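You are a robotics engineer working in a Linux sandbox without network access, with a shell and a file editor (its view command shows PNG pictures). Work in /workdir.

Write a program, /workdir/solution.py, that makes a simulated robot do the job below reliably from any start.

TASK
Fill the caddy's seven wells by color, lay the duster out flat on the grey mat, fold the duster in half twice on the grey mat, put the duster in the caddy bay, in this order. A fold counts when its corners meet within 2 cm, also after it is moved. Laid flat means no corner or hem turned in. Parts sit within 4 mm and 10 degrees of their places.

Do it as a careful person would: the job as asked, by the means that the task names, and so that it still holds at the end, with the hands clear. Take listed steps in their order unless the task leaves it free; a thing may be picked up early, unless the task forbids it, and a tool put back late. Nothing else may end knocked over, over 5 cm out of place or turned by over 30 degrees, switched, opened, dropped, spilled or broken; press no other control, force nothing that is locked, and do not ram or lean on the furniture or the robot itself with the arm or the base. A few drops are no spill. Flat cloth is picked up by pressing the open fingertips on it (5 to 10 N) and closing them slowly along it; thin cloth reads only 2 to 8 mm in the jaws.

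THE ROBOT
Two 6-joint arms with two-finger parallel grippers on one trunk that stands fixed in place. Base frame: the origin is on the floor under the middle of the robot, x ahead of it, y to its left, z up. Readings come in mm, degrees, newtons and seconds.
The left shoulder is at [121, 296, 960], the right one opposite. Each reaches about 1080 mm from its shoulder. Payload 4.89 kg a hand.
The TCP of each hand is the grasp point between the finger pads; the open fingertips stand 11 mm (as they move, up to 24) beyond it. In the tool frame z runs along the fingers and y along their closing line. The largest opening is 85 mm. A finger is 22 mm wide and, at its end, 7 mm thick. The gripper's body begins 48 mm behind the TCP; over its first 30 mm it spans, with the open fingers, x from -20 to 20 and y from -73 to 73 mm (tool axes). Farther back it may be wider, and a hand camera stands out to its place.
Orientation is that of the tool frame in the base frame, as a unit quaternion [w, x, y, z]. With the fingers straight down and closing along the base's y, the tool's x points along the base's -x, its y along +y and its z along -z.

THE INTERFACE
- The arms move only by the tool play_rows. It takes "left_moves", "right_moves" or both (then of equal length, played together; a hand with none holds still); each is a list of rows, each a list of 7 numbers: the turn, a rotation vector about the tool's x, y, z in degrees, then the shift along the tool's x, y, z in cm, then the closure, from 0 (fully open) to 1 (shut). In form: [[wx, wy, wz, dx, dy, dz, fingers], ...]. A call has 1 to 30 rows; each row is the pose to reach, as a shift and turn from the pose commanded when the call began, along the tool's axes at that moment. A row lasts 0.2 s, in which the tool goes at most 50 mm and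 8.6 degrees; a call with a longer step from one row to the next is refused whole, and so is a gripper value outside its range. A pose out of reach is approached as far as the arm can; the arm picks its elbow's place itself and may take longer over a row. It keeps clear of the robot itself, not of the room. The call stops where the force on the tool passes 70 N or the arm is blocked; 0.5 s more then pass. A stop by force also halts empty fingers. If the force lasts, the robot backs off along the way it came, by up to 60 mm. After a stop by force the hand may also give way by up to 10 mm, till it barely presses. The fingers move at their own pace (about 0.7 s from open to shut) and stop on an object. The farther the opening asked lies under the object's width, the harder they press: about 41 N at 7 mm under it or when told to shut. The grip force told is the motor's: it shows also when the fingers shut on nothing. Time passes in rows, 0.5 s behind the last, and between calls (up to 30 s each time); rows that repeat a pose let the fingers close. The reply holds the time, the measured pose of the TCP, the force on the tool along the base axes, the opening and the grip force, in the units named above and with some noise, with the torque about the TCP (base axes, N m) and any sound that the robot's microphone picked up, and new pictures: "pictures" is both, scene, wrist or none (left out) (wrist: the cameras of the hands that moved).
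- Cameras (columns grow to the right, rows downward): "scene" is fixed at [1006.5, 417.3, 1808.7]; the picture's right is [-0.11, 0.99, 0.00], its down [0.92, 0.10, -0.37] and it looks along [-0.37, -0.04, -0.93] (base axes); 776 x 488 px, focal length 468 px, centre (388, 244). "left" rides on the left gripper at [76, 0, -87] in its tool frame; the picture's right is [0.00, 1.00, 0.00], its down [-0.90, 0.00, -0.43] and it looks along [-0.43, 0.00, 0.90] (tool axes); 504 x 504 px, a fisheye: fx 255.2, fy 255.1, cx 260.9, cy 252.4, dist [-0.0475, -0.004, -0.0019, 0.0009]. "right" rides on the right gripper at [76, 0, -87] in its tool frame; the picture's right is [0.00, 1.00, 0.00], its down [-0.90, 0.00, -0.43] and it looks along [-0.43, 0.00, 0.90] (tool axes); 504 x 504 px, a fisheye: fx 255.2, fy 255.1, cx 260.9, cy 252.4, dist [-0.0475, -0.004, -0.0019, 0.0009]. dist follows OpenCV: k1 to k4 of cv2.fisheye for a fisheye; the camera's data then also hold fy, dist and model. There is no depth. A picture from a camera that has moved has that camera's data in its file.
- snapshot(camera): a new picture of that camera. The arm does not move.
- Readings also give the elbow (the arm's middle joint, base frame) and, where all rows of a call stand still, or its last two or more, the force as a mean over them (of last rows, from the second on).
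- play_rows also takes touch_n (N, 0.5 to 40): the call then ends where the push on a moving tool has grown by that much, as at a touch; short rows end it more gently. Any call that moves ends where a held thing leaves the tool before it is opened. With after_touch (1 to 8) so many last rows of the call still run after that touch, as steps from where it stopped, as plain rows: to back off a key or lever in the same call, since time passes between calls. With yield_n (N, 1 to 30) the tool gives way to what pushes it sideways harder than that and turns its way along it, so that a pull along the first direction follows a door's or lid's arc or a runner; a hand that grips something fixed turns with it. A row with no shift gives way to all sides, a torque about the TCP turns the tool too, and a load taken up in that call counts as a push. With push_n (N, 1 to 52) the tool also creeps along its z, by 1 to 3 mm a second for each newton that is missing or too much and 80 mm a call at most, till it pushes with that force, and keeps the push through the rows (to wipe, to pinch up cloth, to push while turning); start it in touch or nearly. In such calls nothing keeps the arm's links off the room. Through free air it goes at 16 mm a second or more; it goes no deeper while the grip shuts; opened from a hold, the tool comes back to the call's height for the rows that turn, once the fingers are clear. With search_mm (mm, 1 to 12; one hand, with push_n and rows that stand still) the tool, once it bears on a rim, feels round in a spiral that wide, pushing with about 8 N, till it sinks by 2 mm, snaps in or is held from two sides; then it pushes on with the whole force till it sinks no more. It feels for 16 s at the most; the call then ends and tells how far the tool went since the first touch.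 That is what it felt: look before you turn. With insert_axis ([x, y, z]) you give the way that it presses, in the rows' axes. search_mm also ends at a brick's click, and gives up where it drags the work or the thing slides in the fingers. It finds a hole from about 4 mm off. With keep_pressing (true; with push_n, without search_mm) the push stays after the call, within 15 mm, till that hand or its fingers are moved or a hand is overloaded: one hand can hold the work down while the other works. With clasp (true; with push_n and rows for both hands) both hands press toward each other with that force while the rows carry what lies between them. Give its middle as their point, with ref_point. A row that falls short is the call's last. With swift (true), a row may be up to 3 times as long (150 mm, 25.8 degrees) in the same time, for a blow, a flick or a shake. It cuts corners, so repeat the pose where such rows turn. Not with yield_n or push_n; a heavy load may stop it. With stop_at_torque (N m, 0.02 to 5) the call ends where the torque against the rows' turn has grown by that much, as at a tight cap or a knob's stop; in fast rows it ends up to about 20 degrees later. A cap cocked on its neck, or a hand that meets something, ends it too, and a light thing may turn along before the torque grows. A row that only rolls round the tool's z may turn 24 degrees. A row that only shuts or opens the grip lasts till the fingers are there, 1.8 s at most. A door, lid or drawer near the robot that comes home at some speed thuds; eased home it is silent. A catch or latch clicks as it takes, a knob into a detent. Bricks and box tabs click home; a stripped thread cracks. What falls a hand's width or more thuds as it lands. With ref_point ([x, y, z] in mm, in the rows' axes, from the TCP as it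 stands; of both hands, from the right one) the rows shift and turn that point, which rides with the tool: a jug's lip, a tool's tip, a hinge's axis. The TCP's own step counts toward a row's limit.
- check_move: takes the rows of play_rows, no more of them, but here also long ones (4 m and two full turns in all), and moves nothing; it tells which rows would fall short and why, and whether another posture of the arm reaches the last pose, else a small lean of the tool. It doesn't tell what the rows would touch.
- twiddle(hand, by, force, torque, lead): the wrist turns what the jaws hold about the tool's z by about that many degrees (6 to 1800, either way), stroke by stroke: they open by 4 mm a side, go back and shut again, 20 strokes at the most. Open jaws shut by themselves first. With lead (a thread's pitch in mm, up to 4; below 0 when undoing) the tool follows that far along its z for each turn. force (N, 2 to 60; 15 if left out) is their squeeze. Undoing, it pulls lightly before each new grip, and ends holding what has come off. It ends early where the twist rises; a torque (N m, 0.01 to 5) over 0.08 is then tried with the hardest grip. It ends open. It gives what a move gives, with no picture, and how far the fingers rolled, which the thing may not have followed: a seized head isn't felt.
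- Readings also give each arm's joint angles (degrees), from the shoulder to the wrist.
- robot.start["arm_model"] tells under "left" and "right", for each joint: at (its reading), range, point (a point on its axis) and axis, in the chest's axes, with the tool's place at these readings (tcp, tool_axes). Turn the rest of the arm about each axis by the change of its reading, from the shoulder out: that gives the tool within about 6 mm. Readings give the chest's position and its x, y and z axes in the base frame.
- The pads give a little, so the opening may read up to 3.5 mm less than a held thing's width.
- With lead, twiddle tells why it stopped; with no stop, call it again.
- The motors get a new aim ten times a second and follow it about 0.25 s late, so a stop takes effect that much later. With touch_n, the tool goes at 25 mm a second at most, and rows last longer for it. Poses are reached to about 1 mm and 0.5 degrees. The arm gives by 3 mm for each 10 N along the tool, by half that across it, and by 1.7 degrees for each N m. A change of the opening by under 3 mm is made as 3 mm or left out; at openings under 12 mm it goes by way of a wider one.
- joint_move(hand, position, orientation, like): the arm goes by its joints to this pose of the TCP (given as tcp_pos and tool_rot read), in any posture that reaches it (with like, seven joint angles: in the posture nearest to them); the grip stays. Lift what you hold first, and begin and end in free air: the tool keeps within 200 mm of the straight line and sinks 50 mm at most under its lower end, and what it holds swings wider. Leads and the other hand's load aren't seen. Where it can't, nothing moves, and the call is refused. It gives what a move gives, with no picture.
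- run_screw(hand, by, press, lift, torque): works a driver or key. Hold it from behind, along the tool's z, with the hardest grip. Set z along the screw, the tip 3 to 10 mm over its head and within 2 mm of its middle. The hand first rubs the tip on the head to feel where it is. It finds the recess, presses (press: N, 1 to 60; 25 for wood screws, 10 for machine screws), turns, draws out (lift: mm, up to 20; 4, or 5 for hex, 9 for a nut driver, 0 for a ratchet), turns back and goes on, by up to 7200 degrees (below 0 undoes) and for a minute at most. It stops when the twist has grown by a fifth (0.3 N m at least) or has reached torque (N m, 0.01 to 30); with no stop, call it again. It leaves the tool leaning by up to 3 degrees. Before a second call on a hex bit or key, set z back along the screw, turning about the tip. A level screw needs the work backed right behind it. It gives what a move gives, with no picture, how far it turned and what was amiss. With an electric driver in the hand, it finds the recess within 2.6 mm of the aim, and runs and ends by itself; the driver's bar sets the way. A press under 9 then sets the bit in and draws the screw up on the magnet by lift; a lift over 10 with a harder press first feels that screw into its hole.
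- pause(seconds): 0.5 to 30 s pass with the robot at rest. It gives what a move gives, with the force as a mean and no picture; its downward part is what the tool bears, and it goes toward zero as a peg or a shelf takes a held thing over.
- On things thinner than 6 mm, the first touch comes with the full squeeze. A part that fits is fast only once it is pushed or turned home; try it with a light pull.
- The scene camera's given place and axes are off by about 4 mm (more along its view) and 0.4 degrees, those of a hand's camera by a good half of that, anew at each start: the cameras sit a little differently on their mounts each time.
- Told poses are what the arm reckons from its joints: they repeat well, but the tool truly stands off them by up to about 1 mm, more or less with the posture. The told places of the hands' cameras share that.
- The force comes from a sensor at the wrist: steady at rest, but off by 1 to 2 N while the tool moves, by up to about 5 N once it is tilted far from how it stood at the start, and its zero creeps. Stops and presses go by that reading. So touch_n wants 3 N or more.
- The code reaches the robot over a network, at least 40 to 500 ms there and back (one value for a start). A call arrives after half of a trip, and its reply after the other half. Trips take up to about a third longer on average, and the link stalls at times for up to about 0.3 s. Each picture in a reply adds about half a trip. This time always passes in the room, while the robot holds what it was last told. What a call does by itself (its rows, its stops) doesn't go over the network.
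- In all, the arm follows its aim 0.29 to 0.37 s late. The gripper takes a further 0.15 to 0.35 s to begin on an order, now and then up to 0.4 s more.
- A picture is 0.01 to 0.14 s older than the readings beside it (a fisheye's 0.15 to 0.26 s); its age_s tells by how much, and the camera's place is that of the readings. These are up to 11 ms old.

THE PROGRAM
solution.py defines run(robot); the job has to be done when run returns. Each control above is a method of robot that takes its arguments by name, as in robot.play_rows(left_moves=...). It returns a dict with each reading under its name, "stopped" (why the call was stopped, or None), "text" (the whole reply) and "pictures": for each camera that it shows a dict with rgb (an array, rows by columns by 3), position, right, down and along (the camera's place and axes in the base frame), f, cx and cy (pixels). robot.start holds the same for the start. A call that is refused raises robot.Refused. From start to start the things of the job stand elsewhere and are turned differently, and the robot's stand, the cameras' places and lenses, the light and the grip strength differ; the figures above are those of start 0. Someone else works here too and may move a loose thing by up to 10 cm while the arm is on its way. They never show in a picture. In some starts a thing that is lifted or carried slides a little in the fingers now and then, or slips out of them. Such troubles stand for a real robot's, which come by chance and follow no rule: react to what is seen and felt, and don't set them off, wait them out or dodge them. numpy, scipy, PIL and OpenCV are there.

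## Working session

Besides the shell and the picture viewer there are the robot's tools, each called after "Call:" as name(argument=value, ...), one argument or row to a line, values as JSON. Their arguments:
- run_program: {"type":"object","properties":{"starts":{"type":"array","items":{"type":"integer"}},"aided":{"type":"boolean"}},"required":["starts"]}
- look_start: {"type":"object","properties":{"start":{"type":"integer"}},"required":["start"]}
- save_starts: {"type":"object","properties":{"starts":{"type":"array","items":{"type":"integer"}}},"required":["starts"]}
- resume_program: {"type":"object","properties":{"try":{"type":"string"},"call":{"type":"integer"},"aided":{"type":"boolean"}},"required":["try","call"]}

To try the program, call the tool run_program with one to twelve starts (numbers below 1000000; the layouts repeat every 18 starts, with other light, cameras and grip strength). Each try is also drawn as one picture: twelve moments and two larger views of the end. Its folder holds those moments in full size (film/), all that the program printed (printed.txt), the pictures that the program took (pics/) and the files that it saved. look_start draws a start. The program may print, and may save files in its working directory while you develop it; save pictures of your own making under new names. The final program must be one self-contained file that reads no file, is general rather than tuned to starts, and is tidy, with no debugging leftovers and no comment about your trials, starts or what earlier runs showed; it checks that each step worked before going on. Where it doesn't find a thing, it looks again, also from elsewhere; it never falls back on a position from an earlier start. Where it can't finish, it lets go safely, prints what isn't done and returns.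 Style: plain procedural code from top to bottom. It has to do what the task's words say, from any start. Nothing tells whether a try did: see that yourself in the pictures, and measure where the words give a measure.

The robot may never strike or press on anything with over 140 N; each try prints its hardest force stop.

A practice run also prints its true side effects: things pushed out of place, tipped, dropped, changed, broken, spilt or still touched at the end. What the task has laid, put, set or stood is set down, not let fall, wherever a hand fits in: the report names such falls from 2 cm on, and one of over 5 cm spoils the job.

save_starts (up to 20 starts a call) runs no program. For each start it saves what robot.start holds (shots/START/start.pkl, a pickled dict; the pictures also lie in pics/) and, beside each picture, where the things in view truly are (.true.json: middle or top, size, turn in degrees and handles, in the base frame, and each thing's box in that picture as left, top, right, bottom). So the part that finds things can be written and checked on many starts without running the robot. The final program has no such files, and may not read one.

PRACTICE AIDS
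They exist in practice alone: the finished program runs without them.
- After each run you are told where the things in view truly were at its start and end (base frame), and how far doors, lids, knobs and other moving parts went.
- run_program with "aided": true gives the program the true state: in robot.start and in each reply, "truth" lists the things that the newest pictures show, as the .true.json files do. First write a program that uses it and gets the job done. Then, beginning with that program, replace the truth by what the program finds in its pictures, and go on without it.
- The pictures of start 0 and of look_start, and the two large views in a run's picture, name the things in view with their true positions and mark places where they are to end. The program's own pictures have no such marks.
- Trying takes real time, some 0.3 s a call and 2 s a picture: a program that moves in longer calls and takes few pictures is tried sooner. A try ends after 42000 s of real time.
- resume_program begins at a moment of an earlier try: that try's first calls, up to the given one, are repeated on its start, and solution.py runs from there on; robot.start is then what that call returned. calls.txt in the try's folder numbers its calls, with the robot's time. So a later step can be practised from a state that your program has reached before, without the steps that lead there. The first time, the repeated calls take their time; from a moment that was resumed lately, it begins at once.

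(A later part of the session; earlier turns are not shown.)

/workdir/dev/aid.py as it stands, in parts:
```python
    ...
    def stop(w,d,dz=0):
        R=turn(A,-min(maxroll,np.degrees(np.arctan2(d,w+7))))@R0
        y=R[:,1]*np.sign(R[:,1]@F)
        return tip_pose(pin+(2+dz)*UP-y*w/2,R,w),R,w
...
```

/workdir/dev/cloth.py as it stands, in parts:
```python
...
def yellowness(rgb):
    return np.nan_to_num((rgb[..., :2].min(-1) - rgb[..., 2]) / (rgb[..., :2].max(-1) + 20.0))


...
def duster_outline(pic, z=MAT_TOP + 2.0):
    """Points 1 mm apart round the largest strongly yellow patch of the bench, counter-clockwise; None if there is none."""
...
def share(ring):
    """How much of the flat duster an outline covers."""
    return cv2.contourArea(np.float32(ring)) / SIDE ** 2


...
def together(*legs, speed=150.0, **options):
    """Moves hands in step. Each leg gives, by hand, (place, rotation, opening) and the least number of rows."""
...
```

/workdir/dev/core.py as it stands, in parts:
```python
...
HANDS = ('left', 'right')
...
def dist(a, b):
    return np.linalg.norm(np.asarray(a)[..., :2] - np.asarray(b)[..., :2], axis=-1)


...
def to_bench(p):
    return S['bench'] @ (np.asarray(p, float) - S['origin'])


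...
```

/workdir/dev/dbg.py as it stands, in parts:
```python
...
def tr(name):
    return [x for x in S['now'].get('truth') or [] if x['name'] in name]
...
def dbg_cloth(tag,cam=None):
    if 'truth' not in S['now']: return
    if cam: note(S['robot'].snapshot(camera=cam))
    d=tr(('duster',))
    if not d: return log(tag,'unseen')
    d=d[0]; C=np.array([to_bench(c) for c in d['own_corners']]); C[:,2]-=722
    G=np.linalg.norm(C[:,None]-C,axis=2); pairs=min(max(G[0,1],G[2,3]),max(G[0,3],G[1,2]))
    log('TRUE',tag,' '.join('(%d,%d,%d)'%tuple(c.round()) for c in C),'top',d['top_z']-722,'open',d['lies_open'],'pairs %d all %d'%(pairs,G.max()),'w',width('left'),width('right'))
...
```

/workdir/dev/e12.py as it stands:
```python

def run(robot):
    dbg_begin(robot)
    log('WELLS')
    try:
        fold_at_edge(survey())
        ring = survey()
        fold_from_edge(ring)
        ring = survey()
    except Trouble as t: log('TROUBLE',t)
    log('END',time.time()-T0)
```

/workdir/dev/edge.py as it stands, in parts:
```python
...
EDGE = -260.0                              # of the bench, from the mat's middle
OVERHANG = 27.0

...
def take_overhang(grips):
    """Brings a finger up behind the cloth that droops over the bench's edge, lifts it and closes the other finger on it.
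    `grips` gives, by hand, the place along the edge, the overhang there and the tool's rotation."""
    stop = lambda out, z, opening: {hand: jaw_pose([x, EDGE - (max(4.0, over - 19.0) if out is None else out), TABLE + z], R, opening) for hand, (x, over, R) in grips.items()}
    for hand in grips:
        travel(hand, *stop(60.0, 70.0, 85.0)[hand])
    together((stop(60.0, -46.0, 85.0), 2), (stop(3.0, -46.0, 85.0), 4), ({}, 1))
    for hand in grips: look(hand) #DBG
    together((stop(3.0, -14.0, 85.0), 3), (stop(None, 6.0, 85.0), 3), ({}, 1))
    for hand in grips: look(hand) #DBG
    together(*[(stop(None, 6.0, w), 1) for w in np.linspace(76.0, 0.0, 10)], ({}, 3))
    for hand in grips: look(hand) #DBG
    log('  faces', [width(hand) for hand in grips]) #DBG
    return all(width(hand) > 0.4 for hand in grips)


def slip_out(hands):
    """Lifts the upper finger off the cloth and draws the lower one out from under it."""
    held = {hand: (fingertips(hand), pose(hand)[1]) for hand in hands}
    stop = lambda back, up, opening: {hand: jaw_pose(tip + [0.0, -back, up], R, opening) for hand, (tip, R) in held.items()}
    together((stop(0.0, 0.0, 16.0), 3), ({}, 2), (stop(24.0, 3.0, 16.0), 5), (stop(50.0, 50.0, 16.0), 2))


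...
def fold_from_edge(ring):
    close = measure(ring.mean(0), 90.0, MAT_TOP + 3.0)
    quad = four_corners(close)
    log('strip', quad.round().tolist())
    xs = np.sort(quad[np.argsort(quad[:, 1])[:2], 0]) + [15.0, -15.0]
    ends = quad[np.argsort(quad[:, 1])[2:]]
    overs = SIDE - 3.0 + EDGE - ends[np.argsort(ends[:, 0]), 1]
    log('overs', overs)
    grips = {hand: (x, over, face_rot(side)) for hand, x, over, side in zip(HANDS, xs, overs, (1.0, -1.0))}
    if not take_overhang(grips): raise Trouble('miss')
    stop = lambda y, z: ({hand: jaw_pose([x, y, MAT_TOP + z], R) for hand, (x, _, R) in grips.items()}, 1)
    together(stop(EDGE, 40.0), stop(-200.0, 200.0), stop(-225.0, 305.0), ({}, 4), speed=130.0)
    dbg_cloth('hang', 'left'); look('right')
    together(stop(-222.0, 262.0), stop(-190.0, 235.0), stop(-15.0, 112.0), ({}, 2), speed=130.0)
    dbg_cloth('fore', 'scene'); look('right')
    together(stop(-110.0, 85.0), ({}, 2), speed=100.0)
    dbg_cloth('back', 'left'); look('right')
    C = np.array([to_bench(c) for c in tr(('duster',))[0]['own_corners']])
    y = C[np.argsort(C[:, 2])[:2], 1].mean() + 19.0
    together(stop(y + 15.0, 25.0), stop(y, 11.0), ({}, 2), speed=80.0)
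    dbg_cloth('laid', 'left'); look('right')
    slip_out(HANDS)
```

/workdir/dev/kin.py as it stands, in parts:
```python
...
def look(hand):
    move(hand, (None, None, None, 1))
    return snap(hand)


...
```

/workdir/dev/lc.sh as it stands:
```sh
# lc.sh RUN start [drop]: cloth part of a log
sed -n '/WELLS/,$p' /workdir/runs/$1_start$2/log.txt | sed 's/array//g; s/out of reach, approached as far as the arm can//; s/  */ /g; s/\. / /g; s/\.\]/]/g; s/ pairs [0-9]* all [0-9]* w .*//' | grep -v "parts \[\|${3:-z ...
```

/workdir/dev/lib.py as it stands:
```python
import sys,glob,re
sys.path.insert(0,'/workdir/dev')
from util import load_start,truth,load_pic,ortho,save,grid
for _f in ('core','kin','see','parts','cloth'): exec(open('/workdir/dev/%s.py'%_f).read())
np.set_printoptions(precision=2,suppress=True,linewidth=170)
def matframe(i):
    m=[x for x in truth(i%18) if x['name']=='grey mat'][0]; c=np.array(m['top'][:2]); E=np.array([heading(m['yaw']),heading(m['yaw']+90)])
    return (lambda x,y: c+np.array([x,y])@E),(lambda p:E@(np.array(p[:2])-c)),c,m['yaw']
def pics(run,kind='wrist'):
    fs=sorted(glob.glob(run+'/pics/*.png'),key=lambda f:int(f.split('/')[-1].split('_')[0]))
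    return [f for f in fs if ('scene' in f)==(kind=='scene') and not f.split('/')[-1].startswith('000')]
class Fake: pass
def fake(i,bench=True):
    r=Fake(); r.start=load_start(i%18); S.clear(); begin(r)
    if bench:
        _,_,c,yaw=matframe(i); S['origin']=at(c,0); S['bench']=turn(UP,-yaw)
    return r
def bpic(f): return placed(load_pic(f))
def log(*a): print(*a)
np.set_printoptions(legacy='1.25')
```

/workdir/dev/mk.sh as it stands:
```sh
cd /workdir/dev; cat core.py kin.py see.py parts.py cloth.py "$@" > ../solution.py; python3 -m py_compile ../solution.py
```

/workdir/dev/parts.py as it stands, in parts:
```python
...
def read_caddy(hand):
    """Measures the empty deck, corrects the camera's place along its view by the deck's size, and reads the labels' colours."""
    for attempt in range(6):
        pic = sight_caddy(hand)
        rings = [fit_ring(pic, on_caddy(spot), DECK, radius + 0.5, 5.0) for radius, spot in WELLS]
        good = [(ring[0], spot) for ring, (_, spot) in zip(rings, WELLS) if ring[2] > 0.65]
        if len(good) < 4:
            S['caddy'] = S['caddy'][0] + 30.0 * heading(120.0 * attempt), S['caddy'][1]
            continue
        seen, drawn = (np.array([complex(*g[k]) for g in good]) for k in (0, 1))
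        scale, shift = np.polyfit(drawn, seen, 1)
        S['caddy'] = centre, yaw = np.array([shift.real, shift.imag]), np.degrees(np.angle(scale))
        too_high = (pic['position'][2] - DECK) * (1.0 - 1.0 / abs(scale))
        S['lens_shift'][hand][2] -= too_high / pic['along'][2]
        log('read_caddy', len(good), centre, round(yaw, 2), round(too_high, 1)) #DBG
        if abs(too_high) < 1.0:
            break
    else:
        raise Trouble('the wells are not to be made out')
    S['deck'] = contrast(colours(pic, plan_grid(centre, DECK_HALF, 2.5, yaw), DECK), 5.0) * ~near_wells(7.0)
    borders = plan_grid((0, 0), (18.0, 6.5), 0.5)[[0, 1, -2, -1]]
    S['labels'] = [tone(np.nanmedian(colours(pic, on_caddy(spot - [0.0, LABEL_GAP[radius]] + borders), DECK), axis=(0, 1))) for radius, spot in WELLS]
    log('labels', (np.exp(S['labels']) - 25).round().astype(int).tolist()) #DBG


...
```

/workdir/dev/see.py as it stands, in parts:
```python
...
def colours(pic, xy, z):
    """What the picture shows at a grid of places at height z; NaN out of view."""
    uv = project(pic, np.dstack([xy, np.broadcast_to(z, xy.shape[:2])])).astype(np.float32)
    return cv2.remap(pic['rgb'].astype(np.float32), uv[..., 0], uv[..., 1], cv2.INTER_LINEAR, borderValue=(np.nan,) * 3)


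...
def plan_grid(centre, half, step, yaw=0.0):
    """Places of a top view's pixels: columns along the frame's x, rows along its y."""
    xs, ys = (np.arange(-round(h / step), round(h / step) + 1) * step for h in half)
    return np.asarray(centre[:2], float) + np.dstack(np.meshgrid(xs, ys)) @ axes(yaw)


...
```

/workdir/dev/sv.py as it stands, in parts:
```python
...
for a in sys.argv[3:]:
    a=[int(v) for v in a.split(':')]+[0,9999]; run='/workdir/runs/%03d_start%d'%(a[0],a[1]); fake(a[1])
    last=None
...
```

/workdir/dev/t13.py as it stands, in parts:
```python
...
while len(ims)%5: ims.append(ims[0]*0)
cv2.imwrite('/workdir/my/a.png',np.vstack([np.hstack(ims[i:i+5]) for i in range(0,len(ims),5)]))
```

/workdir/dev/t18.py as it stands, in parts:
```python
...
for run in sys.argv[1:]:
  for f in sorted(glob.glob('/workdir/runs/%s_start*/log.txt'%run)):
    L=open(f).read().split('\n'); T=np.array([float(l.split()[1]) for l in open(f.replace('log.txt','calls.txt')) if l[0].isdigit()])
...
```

```bash
cd /workdir/dev; for s in 104:103 104:106 106:112 106:113 106:125 106:119 106:116; do echo == $s; sh lc.sh ${s%:*} ${s#*:} | grep -A6 " fold 1 " | grep "fold 1\|TRUE\|folded" | head -4 | cut -c1-110; done; ls /workdir/runs/106_start113/pics | grep scene.png | head -30 | tr '\n' ' '
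```

```text
== 104:103
 308 fold 1 [-12.74 111.98] [ 23.63 -173.34]
 308 TRUE flat (167,-160,6) (-126,-194,7) (-166,86,8) (125,132,1) top 13.0 open 0.98
 348 TRUE survey (170,-82,8) (159,-48,1) (-137,-30,1) (-117,-26,1) top 18.0 open 0.52
 348 folded? 0.499 [-3.4 1.6 -6 12.2] [ 2.1 16.2 5.8 1 ] 11.8
== 104:106
 722 fold 1 [-144.28 -37.7 ] [144.44 -42.35]
 722 TRUE flat (-148,106,8) (147,101,10) (142,-192,2) (-144,-186,10) top 10.0 open 1.0
 769 TRUE survey (-145,-55,5) (147,-66,10) (164,-78,2) (-126,-36,1) top 16.0 open 0.51
 769 folded? 0.489 [-4.2 -3 -3.3 12.8] [ 6.9 9.5 20 2.4] 14.0
== 106:112
 400 fold 1 [-11.26 114.86] [ 40.2 -169.22]
 400 TRUE flat (-109,-197,1) (178,-146,11) (127,141,1) (-156,84,10) top 11.0 open 0.99
 445 TRUE survey (162,-52,5) (164,-83,10) (-122,-26,1) (-132,-30,1) top 15.0 open 0.52
 445 folded? 0.514 [-2.8 6.4 1.4 10.5] [ 1.7 13.1 5.6 1.9] 11.4
== 106:113
 592 fold 1 [-38.95 119.8 ] [ 10.94 -164.07]
 592 TRUE flat (-131,-201,4) (-180,82,16) (94,149,6) (155,-142,1) top 16.0 open 0.97
 635 TRUE survey (179,-86,5) (-112,-18,1) (-134,-41,7) (161,-69,1) top 15.0 open 0.52
 635 folded? 0.501 [-5.4 3.1 -3 18.2] [ 6.1 9 22.8 0.6] 18.1
== 106:125
 402 fold 1 [-21.09 113.82] [ 36.32 -167.58]
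 402 TRUE flat (-111,-193,1) (173,-141,9) (114,144,1) (-170,76,8) top 11.0 open 0.97
 446 TRUE survey (175,-79,6) (160,-83,9) (-125,-41,1) (-110,-14,1) top 19.0 open 0.52
 446 folded? 0.505 [-16 17.1 -0.1 6.1] [ 2.9 5 13.7 4.4] 8.3
== 106:119
 455 fold 1 [-22.02 99.68] [ 2.61 -186.36]
 455 TRUE flat (148,-185,1) (-128,-198,1) (-169,82,10) (122,110,1) top 14.0 open 0.98
 495 TRUE survey (169,-72,18) (156,-88,12) (-126,-32,1) (-119,-28,1) top 18.0 open 0.51
 495 folded? 0.492 [-2.6 -0.6 -1.1 1.6] [2 9.5 8.9 1.5] 6.0
== 106:116
 475 fold 1 [ -4.56 111.3 ] [ 40.93 -172.72]
 475 TRUE flat (-104,-202,1) (185,-156,1) (142,131,1) (-143,80,13) top 13.0 open 0.99
 519 TRUE survey (172,-74,3) (167,-71,2) (-123,-24,1) (-122,-32,1) top 16.0 open 0.5
 519 folded? 0.479 [-6.7 -1.7 -4.2 -1.9] [1.3 6 5 0.7] 5.1
000_scene.png 143_scene.png 148_scene.png 163_scene.png 199_scene.png 234_scene.png 251_scene.png 284_scene.png 302_scene.png 335_scene.png 368_scene.png 401_scene.png 420_scene.png 452_scene.png 484_scene.png 516_scene.png 533_scene.png 588_scene.png 
```

```bash
cd /workdir/dev; cat > t19.py <<'E'
# pictures before and after first fold 1: RUN:start ...
from lib import *
import json
ims=[]
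for a in sys.argv[1:]:
    r,s=map(int,a.split(':')); run='/workdir/runs/%03d_start%d'%(r,s); fake(s)
    fs=pics(run,'scene'); prev=None
    for f in fs:
        ring=duster_outline(bpic(f))
        if ring is None: continue
        if prev is not None and prev[1]>.9 and share(ring)<.6:
            n0,n1=[int(x.split('/')[-1].split('_')[0]) for x in (prev[0],f)]
            w=[x for x in pics(run) if n0<int(x.split('/')[-1].split('_')[0])<n1][0]
            for p in (w,f):
                g=plan_grid((10,-45),(200,200),400/330)[::-1]
                im=np.nan_to_num(colours(bpic(p),g,724.))[:330,:330]
                y=im[...,:2].mean(-1); m=yellowness(im)>.3; lo,hi=np.percentile(y[m],[1,99]); 
                im=np.where(m[...,None],np.clip((y-lo)/(hi-lo)*200+40,0,255)[...,None]*[1,1,.5],im*.6).astype(np.uint8).copy()
                cv2.putText(im,a,(2,14),0,0.5,(255,0,0),1); ims.append(im)
            break
        prev=(f,share(ring))
while len(ims)%4: ims.append(ims[0]*0)
cv2.imwrite('/workdir/my/a.png',np.vstack([np.hstack(ims[i:i+4]) for i in range(0,len(ims),4)])[...,::-1])
E
python3 t19.py 104:103 104:106 106:112 106:113 106:125 106:116
```

```text
(no output)
```

View /workdir/my/a.png

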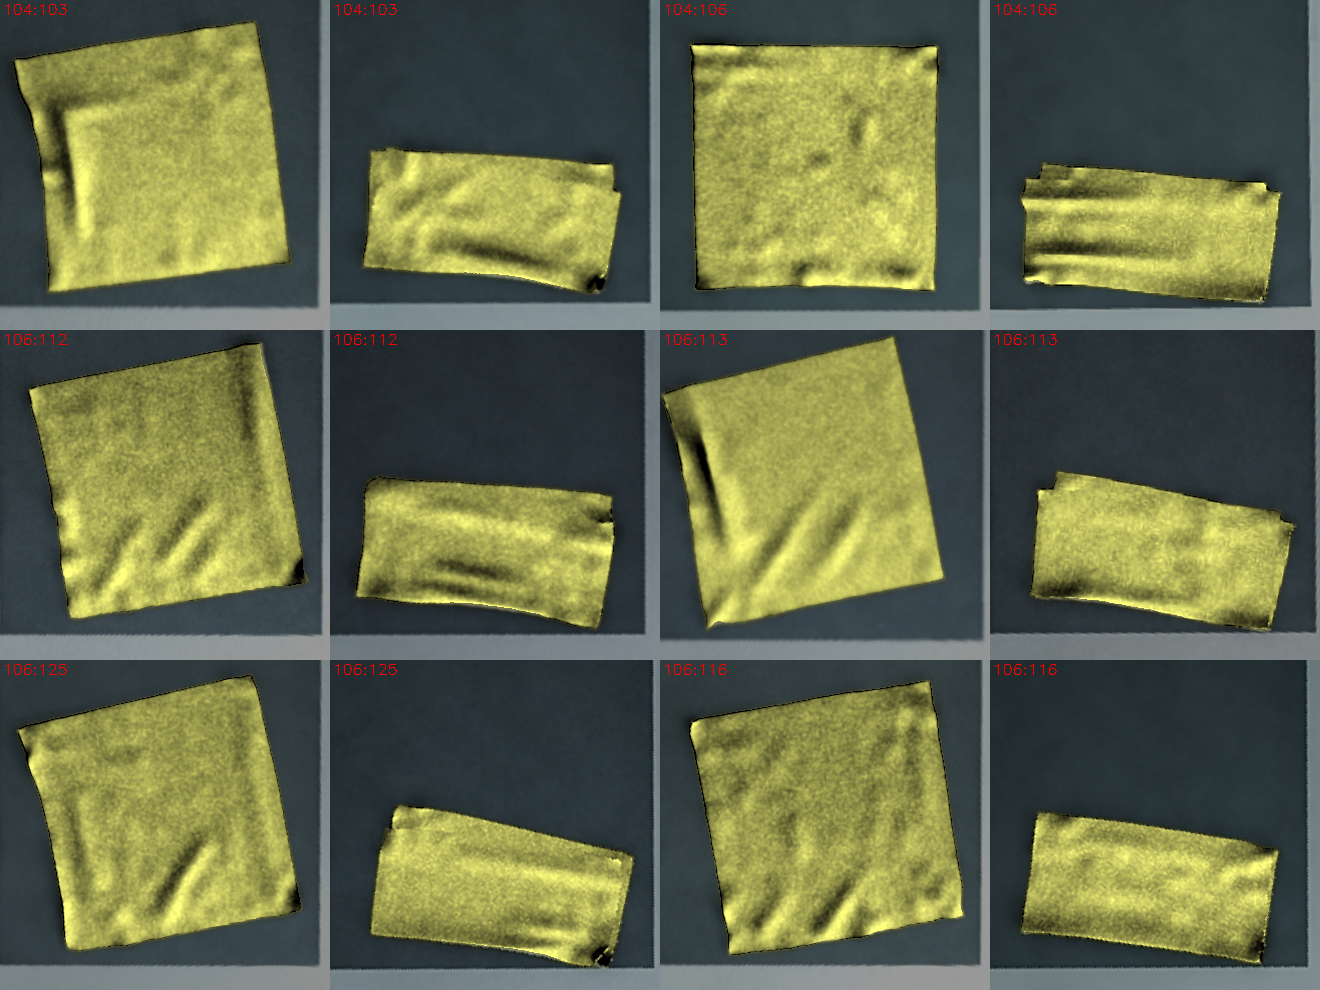

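```bash
cd /workdir/dev; cat > t20.py <<'E'
# hand pictures of first packets: RUN:start ...
from lib import *
import json
ims=[]
for a in sys.argv[1:]:
    r,s=map(int,a.split(':')); run='/workdir/runs/%03d_start%d'%(r,s); fake(s)
    L=open(run+'/log.txt').read(); m=re.search(r'TRUE packet (.*) top',L); C=np.array(re.findall(r'-?\d+',m[1]),float).reshape(4,3)
    for f in pics(run)[20:]:
        p=bpic(f)
        if p['position'][2]<1050 or p['position'][0]>260: continue
        ring=duster_outline(p,728.)
        if ring is None or not .2<share(ring)<.3 or np.ptp(ring,axis=0).max()>190 or dist(ring.mean(0),(80,-112))>40: continue
        k=330/220; g=plan_grid((80,-112),(110,110),1/k)[::-1]
        im=np.nan_to_num(colours(p,g,728.))[:330,:330]
        y=im[...,:2].mean(-1); m=yellowness(im)>.3; lo,hi=np.percentile(y[m],[.5,99.5])
        im=np.where(m[...,None],np.clip((y-lo)/(hi-lo)*200+40,0,255)[...,None]*[1,1,.5],im*.6).astype(np.uint8).copy()
        for c in C: cv2.circle(im,(int((c[0]+30)*k),int((-2-c[1])*k)),2,(255,0,0),-1)
        cv2.putText(im,a+' '+str(p['position'][:2].round()),(2,324),0,0.45,(255,255,255),1); ims.append(im); break
while len(ims)%4: ims.append(ims[0]*0)
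cv2.imwrite('/workdir/my/a.png',np.vstack([np.hstack(ims[i:i+4]) for i in range(0,len(ims),4)])[...,::-1])
E
python3 t20.py 106:116 106:113 106:118 106:119 106:114 106:117 106:115 104:106
```

```text
(no output)
```

View /workdir/my/a.png

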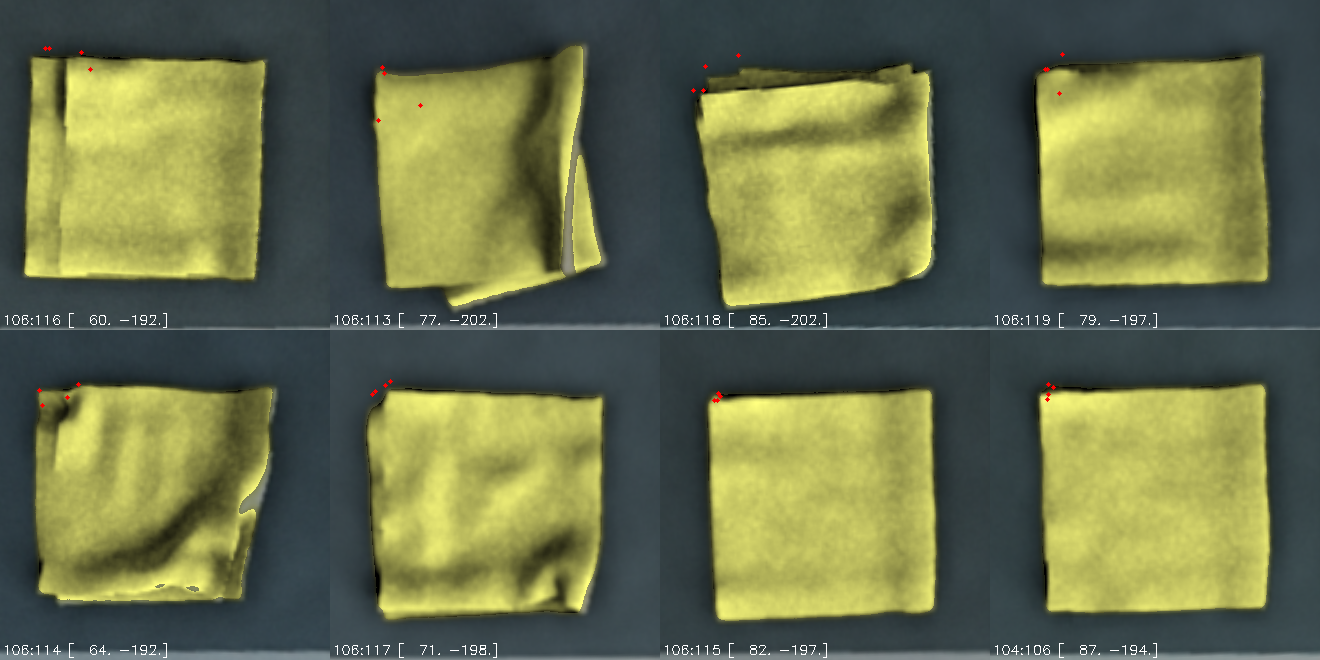

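```bash
cd /workdir/dev; python3 - <<'E'
s=open('edge.py').read()
s=s.replace("OVERHANG = 27.0","OVERHANG = 15.0")
s=s.replace("(stop(60.0, -46.0, 85.0), 2), (stop(3.0, -46.0, 85.0), 4)","(stop(60.0, -36.0, 85.0), 2), (stop(3.0, -36.0, 85.0), 4)")
s=s.replace("max(4.0, over - 19.0)","max(3.0, over - 19.0)").replace("stop(None, 6.0,","stop(None, 5.0,")
a=s.index("    together(stop(EDGE, 40.0)"); b=s.index("    slip_out(HANDS)")
s=s[:a]+'''    dbg_cloth('gripped', 'left')
    together(stop(EDGE - 5.0, 40.0), stop(EDGE - 40.0, 290.0), stop(EDGE - 50.0, 290.0), stop(EDGE - 45.0, 150.0), ({}, 3), speed=150.0)
    dbg_cloth('hang', 'left'); look('right')
    together(stop(-180.0, 100.0), stop(-5.0, 105.0), ({}, 2), speed=130.0)
    dbg_cloth('fore', 'scene'); look('right')
    together(stop(-110.0, 80.0), ({}, 2), speed=100.0)
    dbg_cloth('back', 'left'); look('right')
    C = np.array([to_bench(c) for c in tr(('duster',))[0]['own_corners']])
    low = C[np.argsort(C[:, 2])[:2]].mean(0); high = C[np.argsort(C[:, 2])[2:]].mean(0)
    y = low[1] + overs[0] - 4.0
    grips = {hand: (x + low[0] - high[0], o, R) for hand, (x, o, R) in grips.items()}
    together(stop(y + 15.0, 25.0), stop(y, 11.0), ({}, 2), speed=80.0)
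    dbg_cloth('laid', 'left'); look('right')
'''+s[b:]
open('edge.py','w').write(s)
E
sh mk.sh edge.py dbg.py e12.py
```

```text
(no output)
```

Call:
resume_program(
  try="066_start9",
  call=61,
  aided=true,
)

```text
start 9: the program ran to its end; ended at 309 s after 63 calls; force stops 0; side effects: none; picture: runs/111_start9/film.png
truly, at the start (base frame, mm): paint pot middle [837.0, -380.0, 746.0], turned 84.0 degrees; paint pot middle [1025.0, -562.0, 746.0], turned 155.0 degrees; paint pot middle [904.0, -407.0, 746.0], turned 91.0 degrees; wax stick middle [984.0, -450.0, 745.0], turned -4.0 degrees; wax stick middle [886.0, -360.0, 745.0], turned -100.0 degrees; wax stick middle [1026.0, -389.0, 745.0], turned -118.0 degrees; wax stick middle [878.0, -458.0, 745.0], turned -95.0 degrees; duster middle [693.0, -421.0, 735.0], its own corners [[646.0, -349.0, 721.0], [598.0, -427.0, 720.0], [822.0, -448.0, 721.0], [801.0, -345.0, 722.0]], 34% lying open; grey mat top [798.0, -125.0, 722.0], turned -90.0 degrees; caddy bay top [686.0, -633.0, 726.0], turned -90.0 degrees; touch-up caddy middle [748.0, -633.0, 738.0], turned -90.0 degrees; work shorts middle [768.0, 230.0, 746.0], its own corners (two of the hem, then the upper outer ends) [[845.0, 202.0, 721.0], [668.0, 194.0, 721.0], [779.0, 234.0, 741.0], [789.0, 205.0, 748.0]], the middle of its top edge [840.0, 189.0, 744.0], 21% lying open
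truly, at the end (base frame, mm): paint pot middle [837.0, -380.0, 746.0], turned 84.0 degrees; paint pot middle [1025.0, -562.0, 746.0], turned 155.0 degrees; paint pot middle [904.0, -407.0, 746.0], turned 91.0 degrees; wax stick middle [984.0, -450.0, 745.0], turned -4.0 degrees; wax stick middle [886.0, -360.0, 745.0], turned -100.0 degrees; wax stick middle [1026.0, -389.0, 745.0], turned -118.0 degrees; wax stick middle [878.0, -458.0, 745.0], turned -95.0 degrees; duster middle [634.0, -175.0, 725.0], its own corners [[570.0, -104.0, 722.0], [569.0, -110.0, 727.0], [558.0, -108.0, 726.0], [560.0, -105.0, 734.0]], 26% lying open; grey mat top [798.0, -125.0, 722.0], turned -90.0 degrees; caddy bay top [686.0, -633.0, 726.0], turned -90.0 degrees
```

Call:
resume_program(
  try="066_start5",
  call=76,
  aided=true,
)

```text
start 5: the program ran to its end; ended at 330 s after 43 calls; force stops 0; side effects: none; picture: runs/112_start5/film.png
truly, at the start (base frame, mm): paint pot middle [936.0, 420.0, 746.0], turned 73.0 degrees; paint pot middle [863.0, 346.0, 746.0], turned -86.0 degrees; paint pot middle [847.0, 468.0, 746.0], turned -79.0 degrees; wax stick middle [1041.0, 483.0, 745.0], turned 9.0 degrees; wax stick middle [928.0, 497.0, 745.0], turned 20.0 degrees; wax stick middle [898.0, 585.0, 745.0], turned -138.0 degrees; wax stick middle [793.0, 375.0, 745.0], turned -44.0 degrees; duster middle [707.0, 240.0, 736.0], its own corners [[630.0, 251.0, 721.0], [630.0, 160.0, 721.0], [795.0, 315.0, 721.0], [693.0, 367.0, 722.0]], 36% lying open; grey mat top [582.0, 547.0, 722.0], turned -45.0 degrees; caddy bay top [862.0, 108.0, 726.0], turned -45.0 degrees; work shorts middle [310.0, 776.0, 746.0], its own corners (two of the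 hem, then the upper outer ends) [[384.0, 811.0, 721.0], [265.0, 680.0, 721.0], [314.0, 787.0, 741.0], [342.0, 773.0, 748.0]], the middle of its top edge [389.0, 799.0, 744.0], 21% lying open; touch-up caddy middle [906.0, 152.0, 738.0], turned -45.0 degrees
truly, at the end (base frame, mm): paint pot middle [936.0, 420.0, 746.0], turned 73.0 degrees; paint pot middle [863.0, 346.0, 746.0], turned -86.0 degrees; paint pot middle [847.0, 468.0, 746.0], turned -79.0 degrees; wax stick middle [1041.0, 483.0, 745.0], turned 9.0 degrees; wax stick middle [928.0, 497.0, 745.0], turned 20.0 degrees; wax stick middle [898.0, 585.0, 745.0], turned -138.0 degrees; wax stick middle [793.0, 375.0, 745.0], turned -44.0 degrees; duster middle [583.0, 369.0, 724.0], its own corners [[431.0, 311.0, 719.0], [436.0, 308.0, 737.0], [639.0, 519.0, 733.0], [639.0, 523.0, 723.0]], 51% lying open; grey mat top [582.0, 547.0, 722.0], turned -45.0 degrees; caddy bay top [862.0, 108.0, 726.0], turned -45.0 degrees; work shorts middle [310.0, 776.0, 746.0], its own corners (two of the hem, then the upper outer ends) [[384.0, 811.0, 721.0], [265.0, 680.0, 721.0], [314.0, 787.0, 741.0], [342.0, 773.0, 748.0]], the middle of its top edge [389.0, 799.0, 744.0], 21% lying open; touch-up caddy middle [906.0, 152.0, 738.0], turned -45.0 degrees
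```

```bash
cd /workdir/dev; sh lc.sh 111 9; ls /workdir/runs/111_start9/pics | grep png | tr '\n' ' '; echo; sh lc.sh 112 5;  ls /workdir/runs/112_start5/pics | grep png | tr '\n' ' '
```

```text
 169 WELLS
 169 TRUE survey (-144,89,13) (146,89,10) (151,-203,6) (-140,-203,5) top 13.0 open 0.99
 185 close 0.982 [293.1 294.8 295.3 296.3] [[152, -202], [152, 91], [-143, 96], [-144, -199]]
 185 fold 1 [ 3.85 -200.76] [ 4.71 93.43]
 185 TRUE flat (-144,89,13) (146,89,10) (151,-203,6) (-140,-203,5) top 13.0 open 0.99
 185 plan 0.0 None
 201 torque [('l', [-0.19, -0.01, -0.011], 6.5, -0.11, 0), ('r', [0.02, -0.03, -0.0], 7.4, 0.0, 0)]
 208 gathered [(7.0, 2.0), (7.2, 2.0)] 
 210 TRUE pinched (-130,91,8) (130,89,10) (137,-202,6) (-125,-203,5) top 16.0 open 0.91
 210 [[5.0, -176.0, 726.0], [5.0, 68.0, 724.0]]
 230 TRUE survey (-22,17,11) (-15,17,1) (-15,-273,-12) (-18,-277,2) top 12.0 open 0.49
 246 strip [[124.0, -272.0], [127.0, 19.0], [-22.0, 25.0], [-23.0, -272.0]]
 246 overs [ 9.88 15.56]
 272 faces [2.0, 2.0]
 272 TRUE gripped (-23,10,12) (-15,13,1) (-12,-276,18) (-14,-275,18) top 18.0 open 0.49
 278 TRUE hang (-18,-286,-126) (-9,-313,-124) (-12,-317,160) (-15,-316,161) top 164.0 open 0.07
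 284 TRUE fore (-21,-228,0) (-12,-225,11) (-13,-18,118) (-15,-17,118) top 120.0 open 0.39
 288 TRUE back (-21,-228,-1) (-12,-225,11) (-13,-123,91) (-15,-122,92) top 94.0 open 0.31
 294 TRUE laid (-21,-228,1) (-15,-230,5) (-15,-233,23) (-17,-233,23) top 25.0 open 0.25
 308 TRUE survey (-21,-228,0) (-15,-229,5) (-17,-240,4) (-20,-238,12) top 16.0 open 0.26
 308 END 422.32468247413635
086_scene.png 087_scene.png 088_scene.png 091_right.png 103_right.png 111_scene.png 114_right.png 121_left.png 124_right.png 127_left.png 129_right.png 132_left.png 134_right.png 136_left.png 138_left.png 140_right.png 142_scene.png 144_right.png 146_left.png 148_right.png 150_left.png 152_right.png 157_scene.png 
 223 WELLS
 223 TRUE survey (172,-166,7) (-107,-201,13) (-148,90,8) (145,127,5) top 14.0 open 0.98
 240 close 0.982 [284.7 296 302.2 298.6] [[-108, -204], [174, -166], [144, 128], [-156, 91]]
 240 fold 1 [ 32.73 -185.35] [ -5.71 109.33]
 240 TRUE flat (172,-166,7) (-107,-201,13) (-148,90,8) (145,127,5) top 14.0 open 0.98
 240 plan 0.0 None
 256 torque [('l', [-0.2, 0.002, 0.0], 6.8, -0.05, 0), ('r', [-0.181, 0.084, -0.032], 7.4, -0.34, -6)]
 258 GATHER CUT clock: 258.2 left_tcp_pos: [640.9, 609.0, 746.6] left_tool_rot: [0.005, -0.444, 0.896, 0.002] left_force: [0.2, 0.4, -0.3] left_mean f
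 264 gathered [(7.6, 2.3), (7.2, 2.0)] 
 266 TRUE pinched (162,-168,6) (-93,-197,13) (-131,94,9) (128,128,1) top 18.0 open 0.89
 266 [[-2.0, 87.0, 725.0], [29.0, -159.0, 726.0]]
 287 TRUE survey (60,-274,-3) (66,-272,15) (60,21,11) (57,23,1) top 16.0 open 0.51
 305 strip [[199.0, -271.0], [202.0, 22.0], [48.0, 26.0], [64.0, -271.0]]
 305 overs [ 8.71 13.47]
 307 SHORT ["t of reach, approached as far as the arm can: row 8 (row 8: the arm would meet the robot's body; short by 29.0 mm and 6.0 degrees)"]
 313 SHORT ["t of reach, approached as far as the arm can: row 1 (row 1: the arm would meet the robot's body; short by 29.0 mm and 5.0 degrees)"]
 318 SHORT ["t of reach, approached as far as the arm can: row 1 (row 1: the arm would meet the robot's body; short by 30.0 mm and 5.0 degrees)"]
 323 SHORT ["t of reach, approached as far as the arm can: row 1 (row 1: the arm would meet the robot's body; short by 29.0 mm and 5.0 degrees)"]
 329 faces [0.0, 0.0]
 329 TROUBLE miss
 329 END 200.19193863868713
104_scene.png 105_scene.png 106_scene.png 109_left.png 121_left.png 129_scene.png 132_left.png 139_left.png 141_right.png 144_left.png 147_right.png 150_left.png 152_right.png 
```

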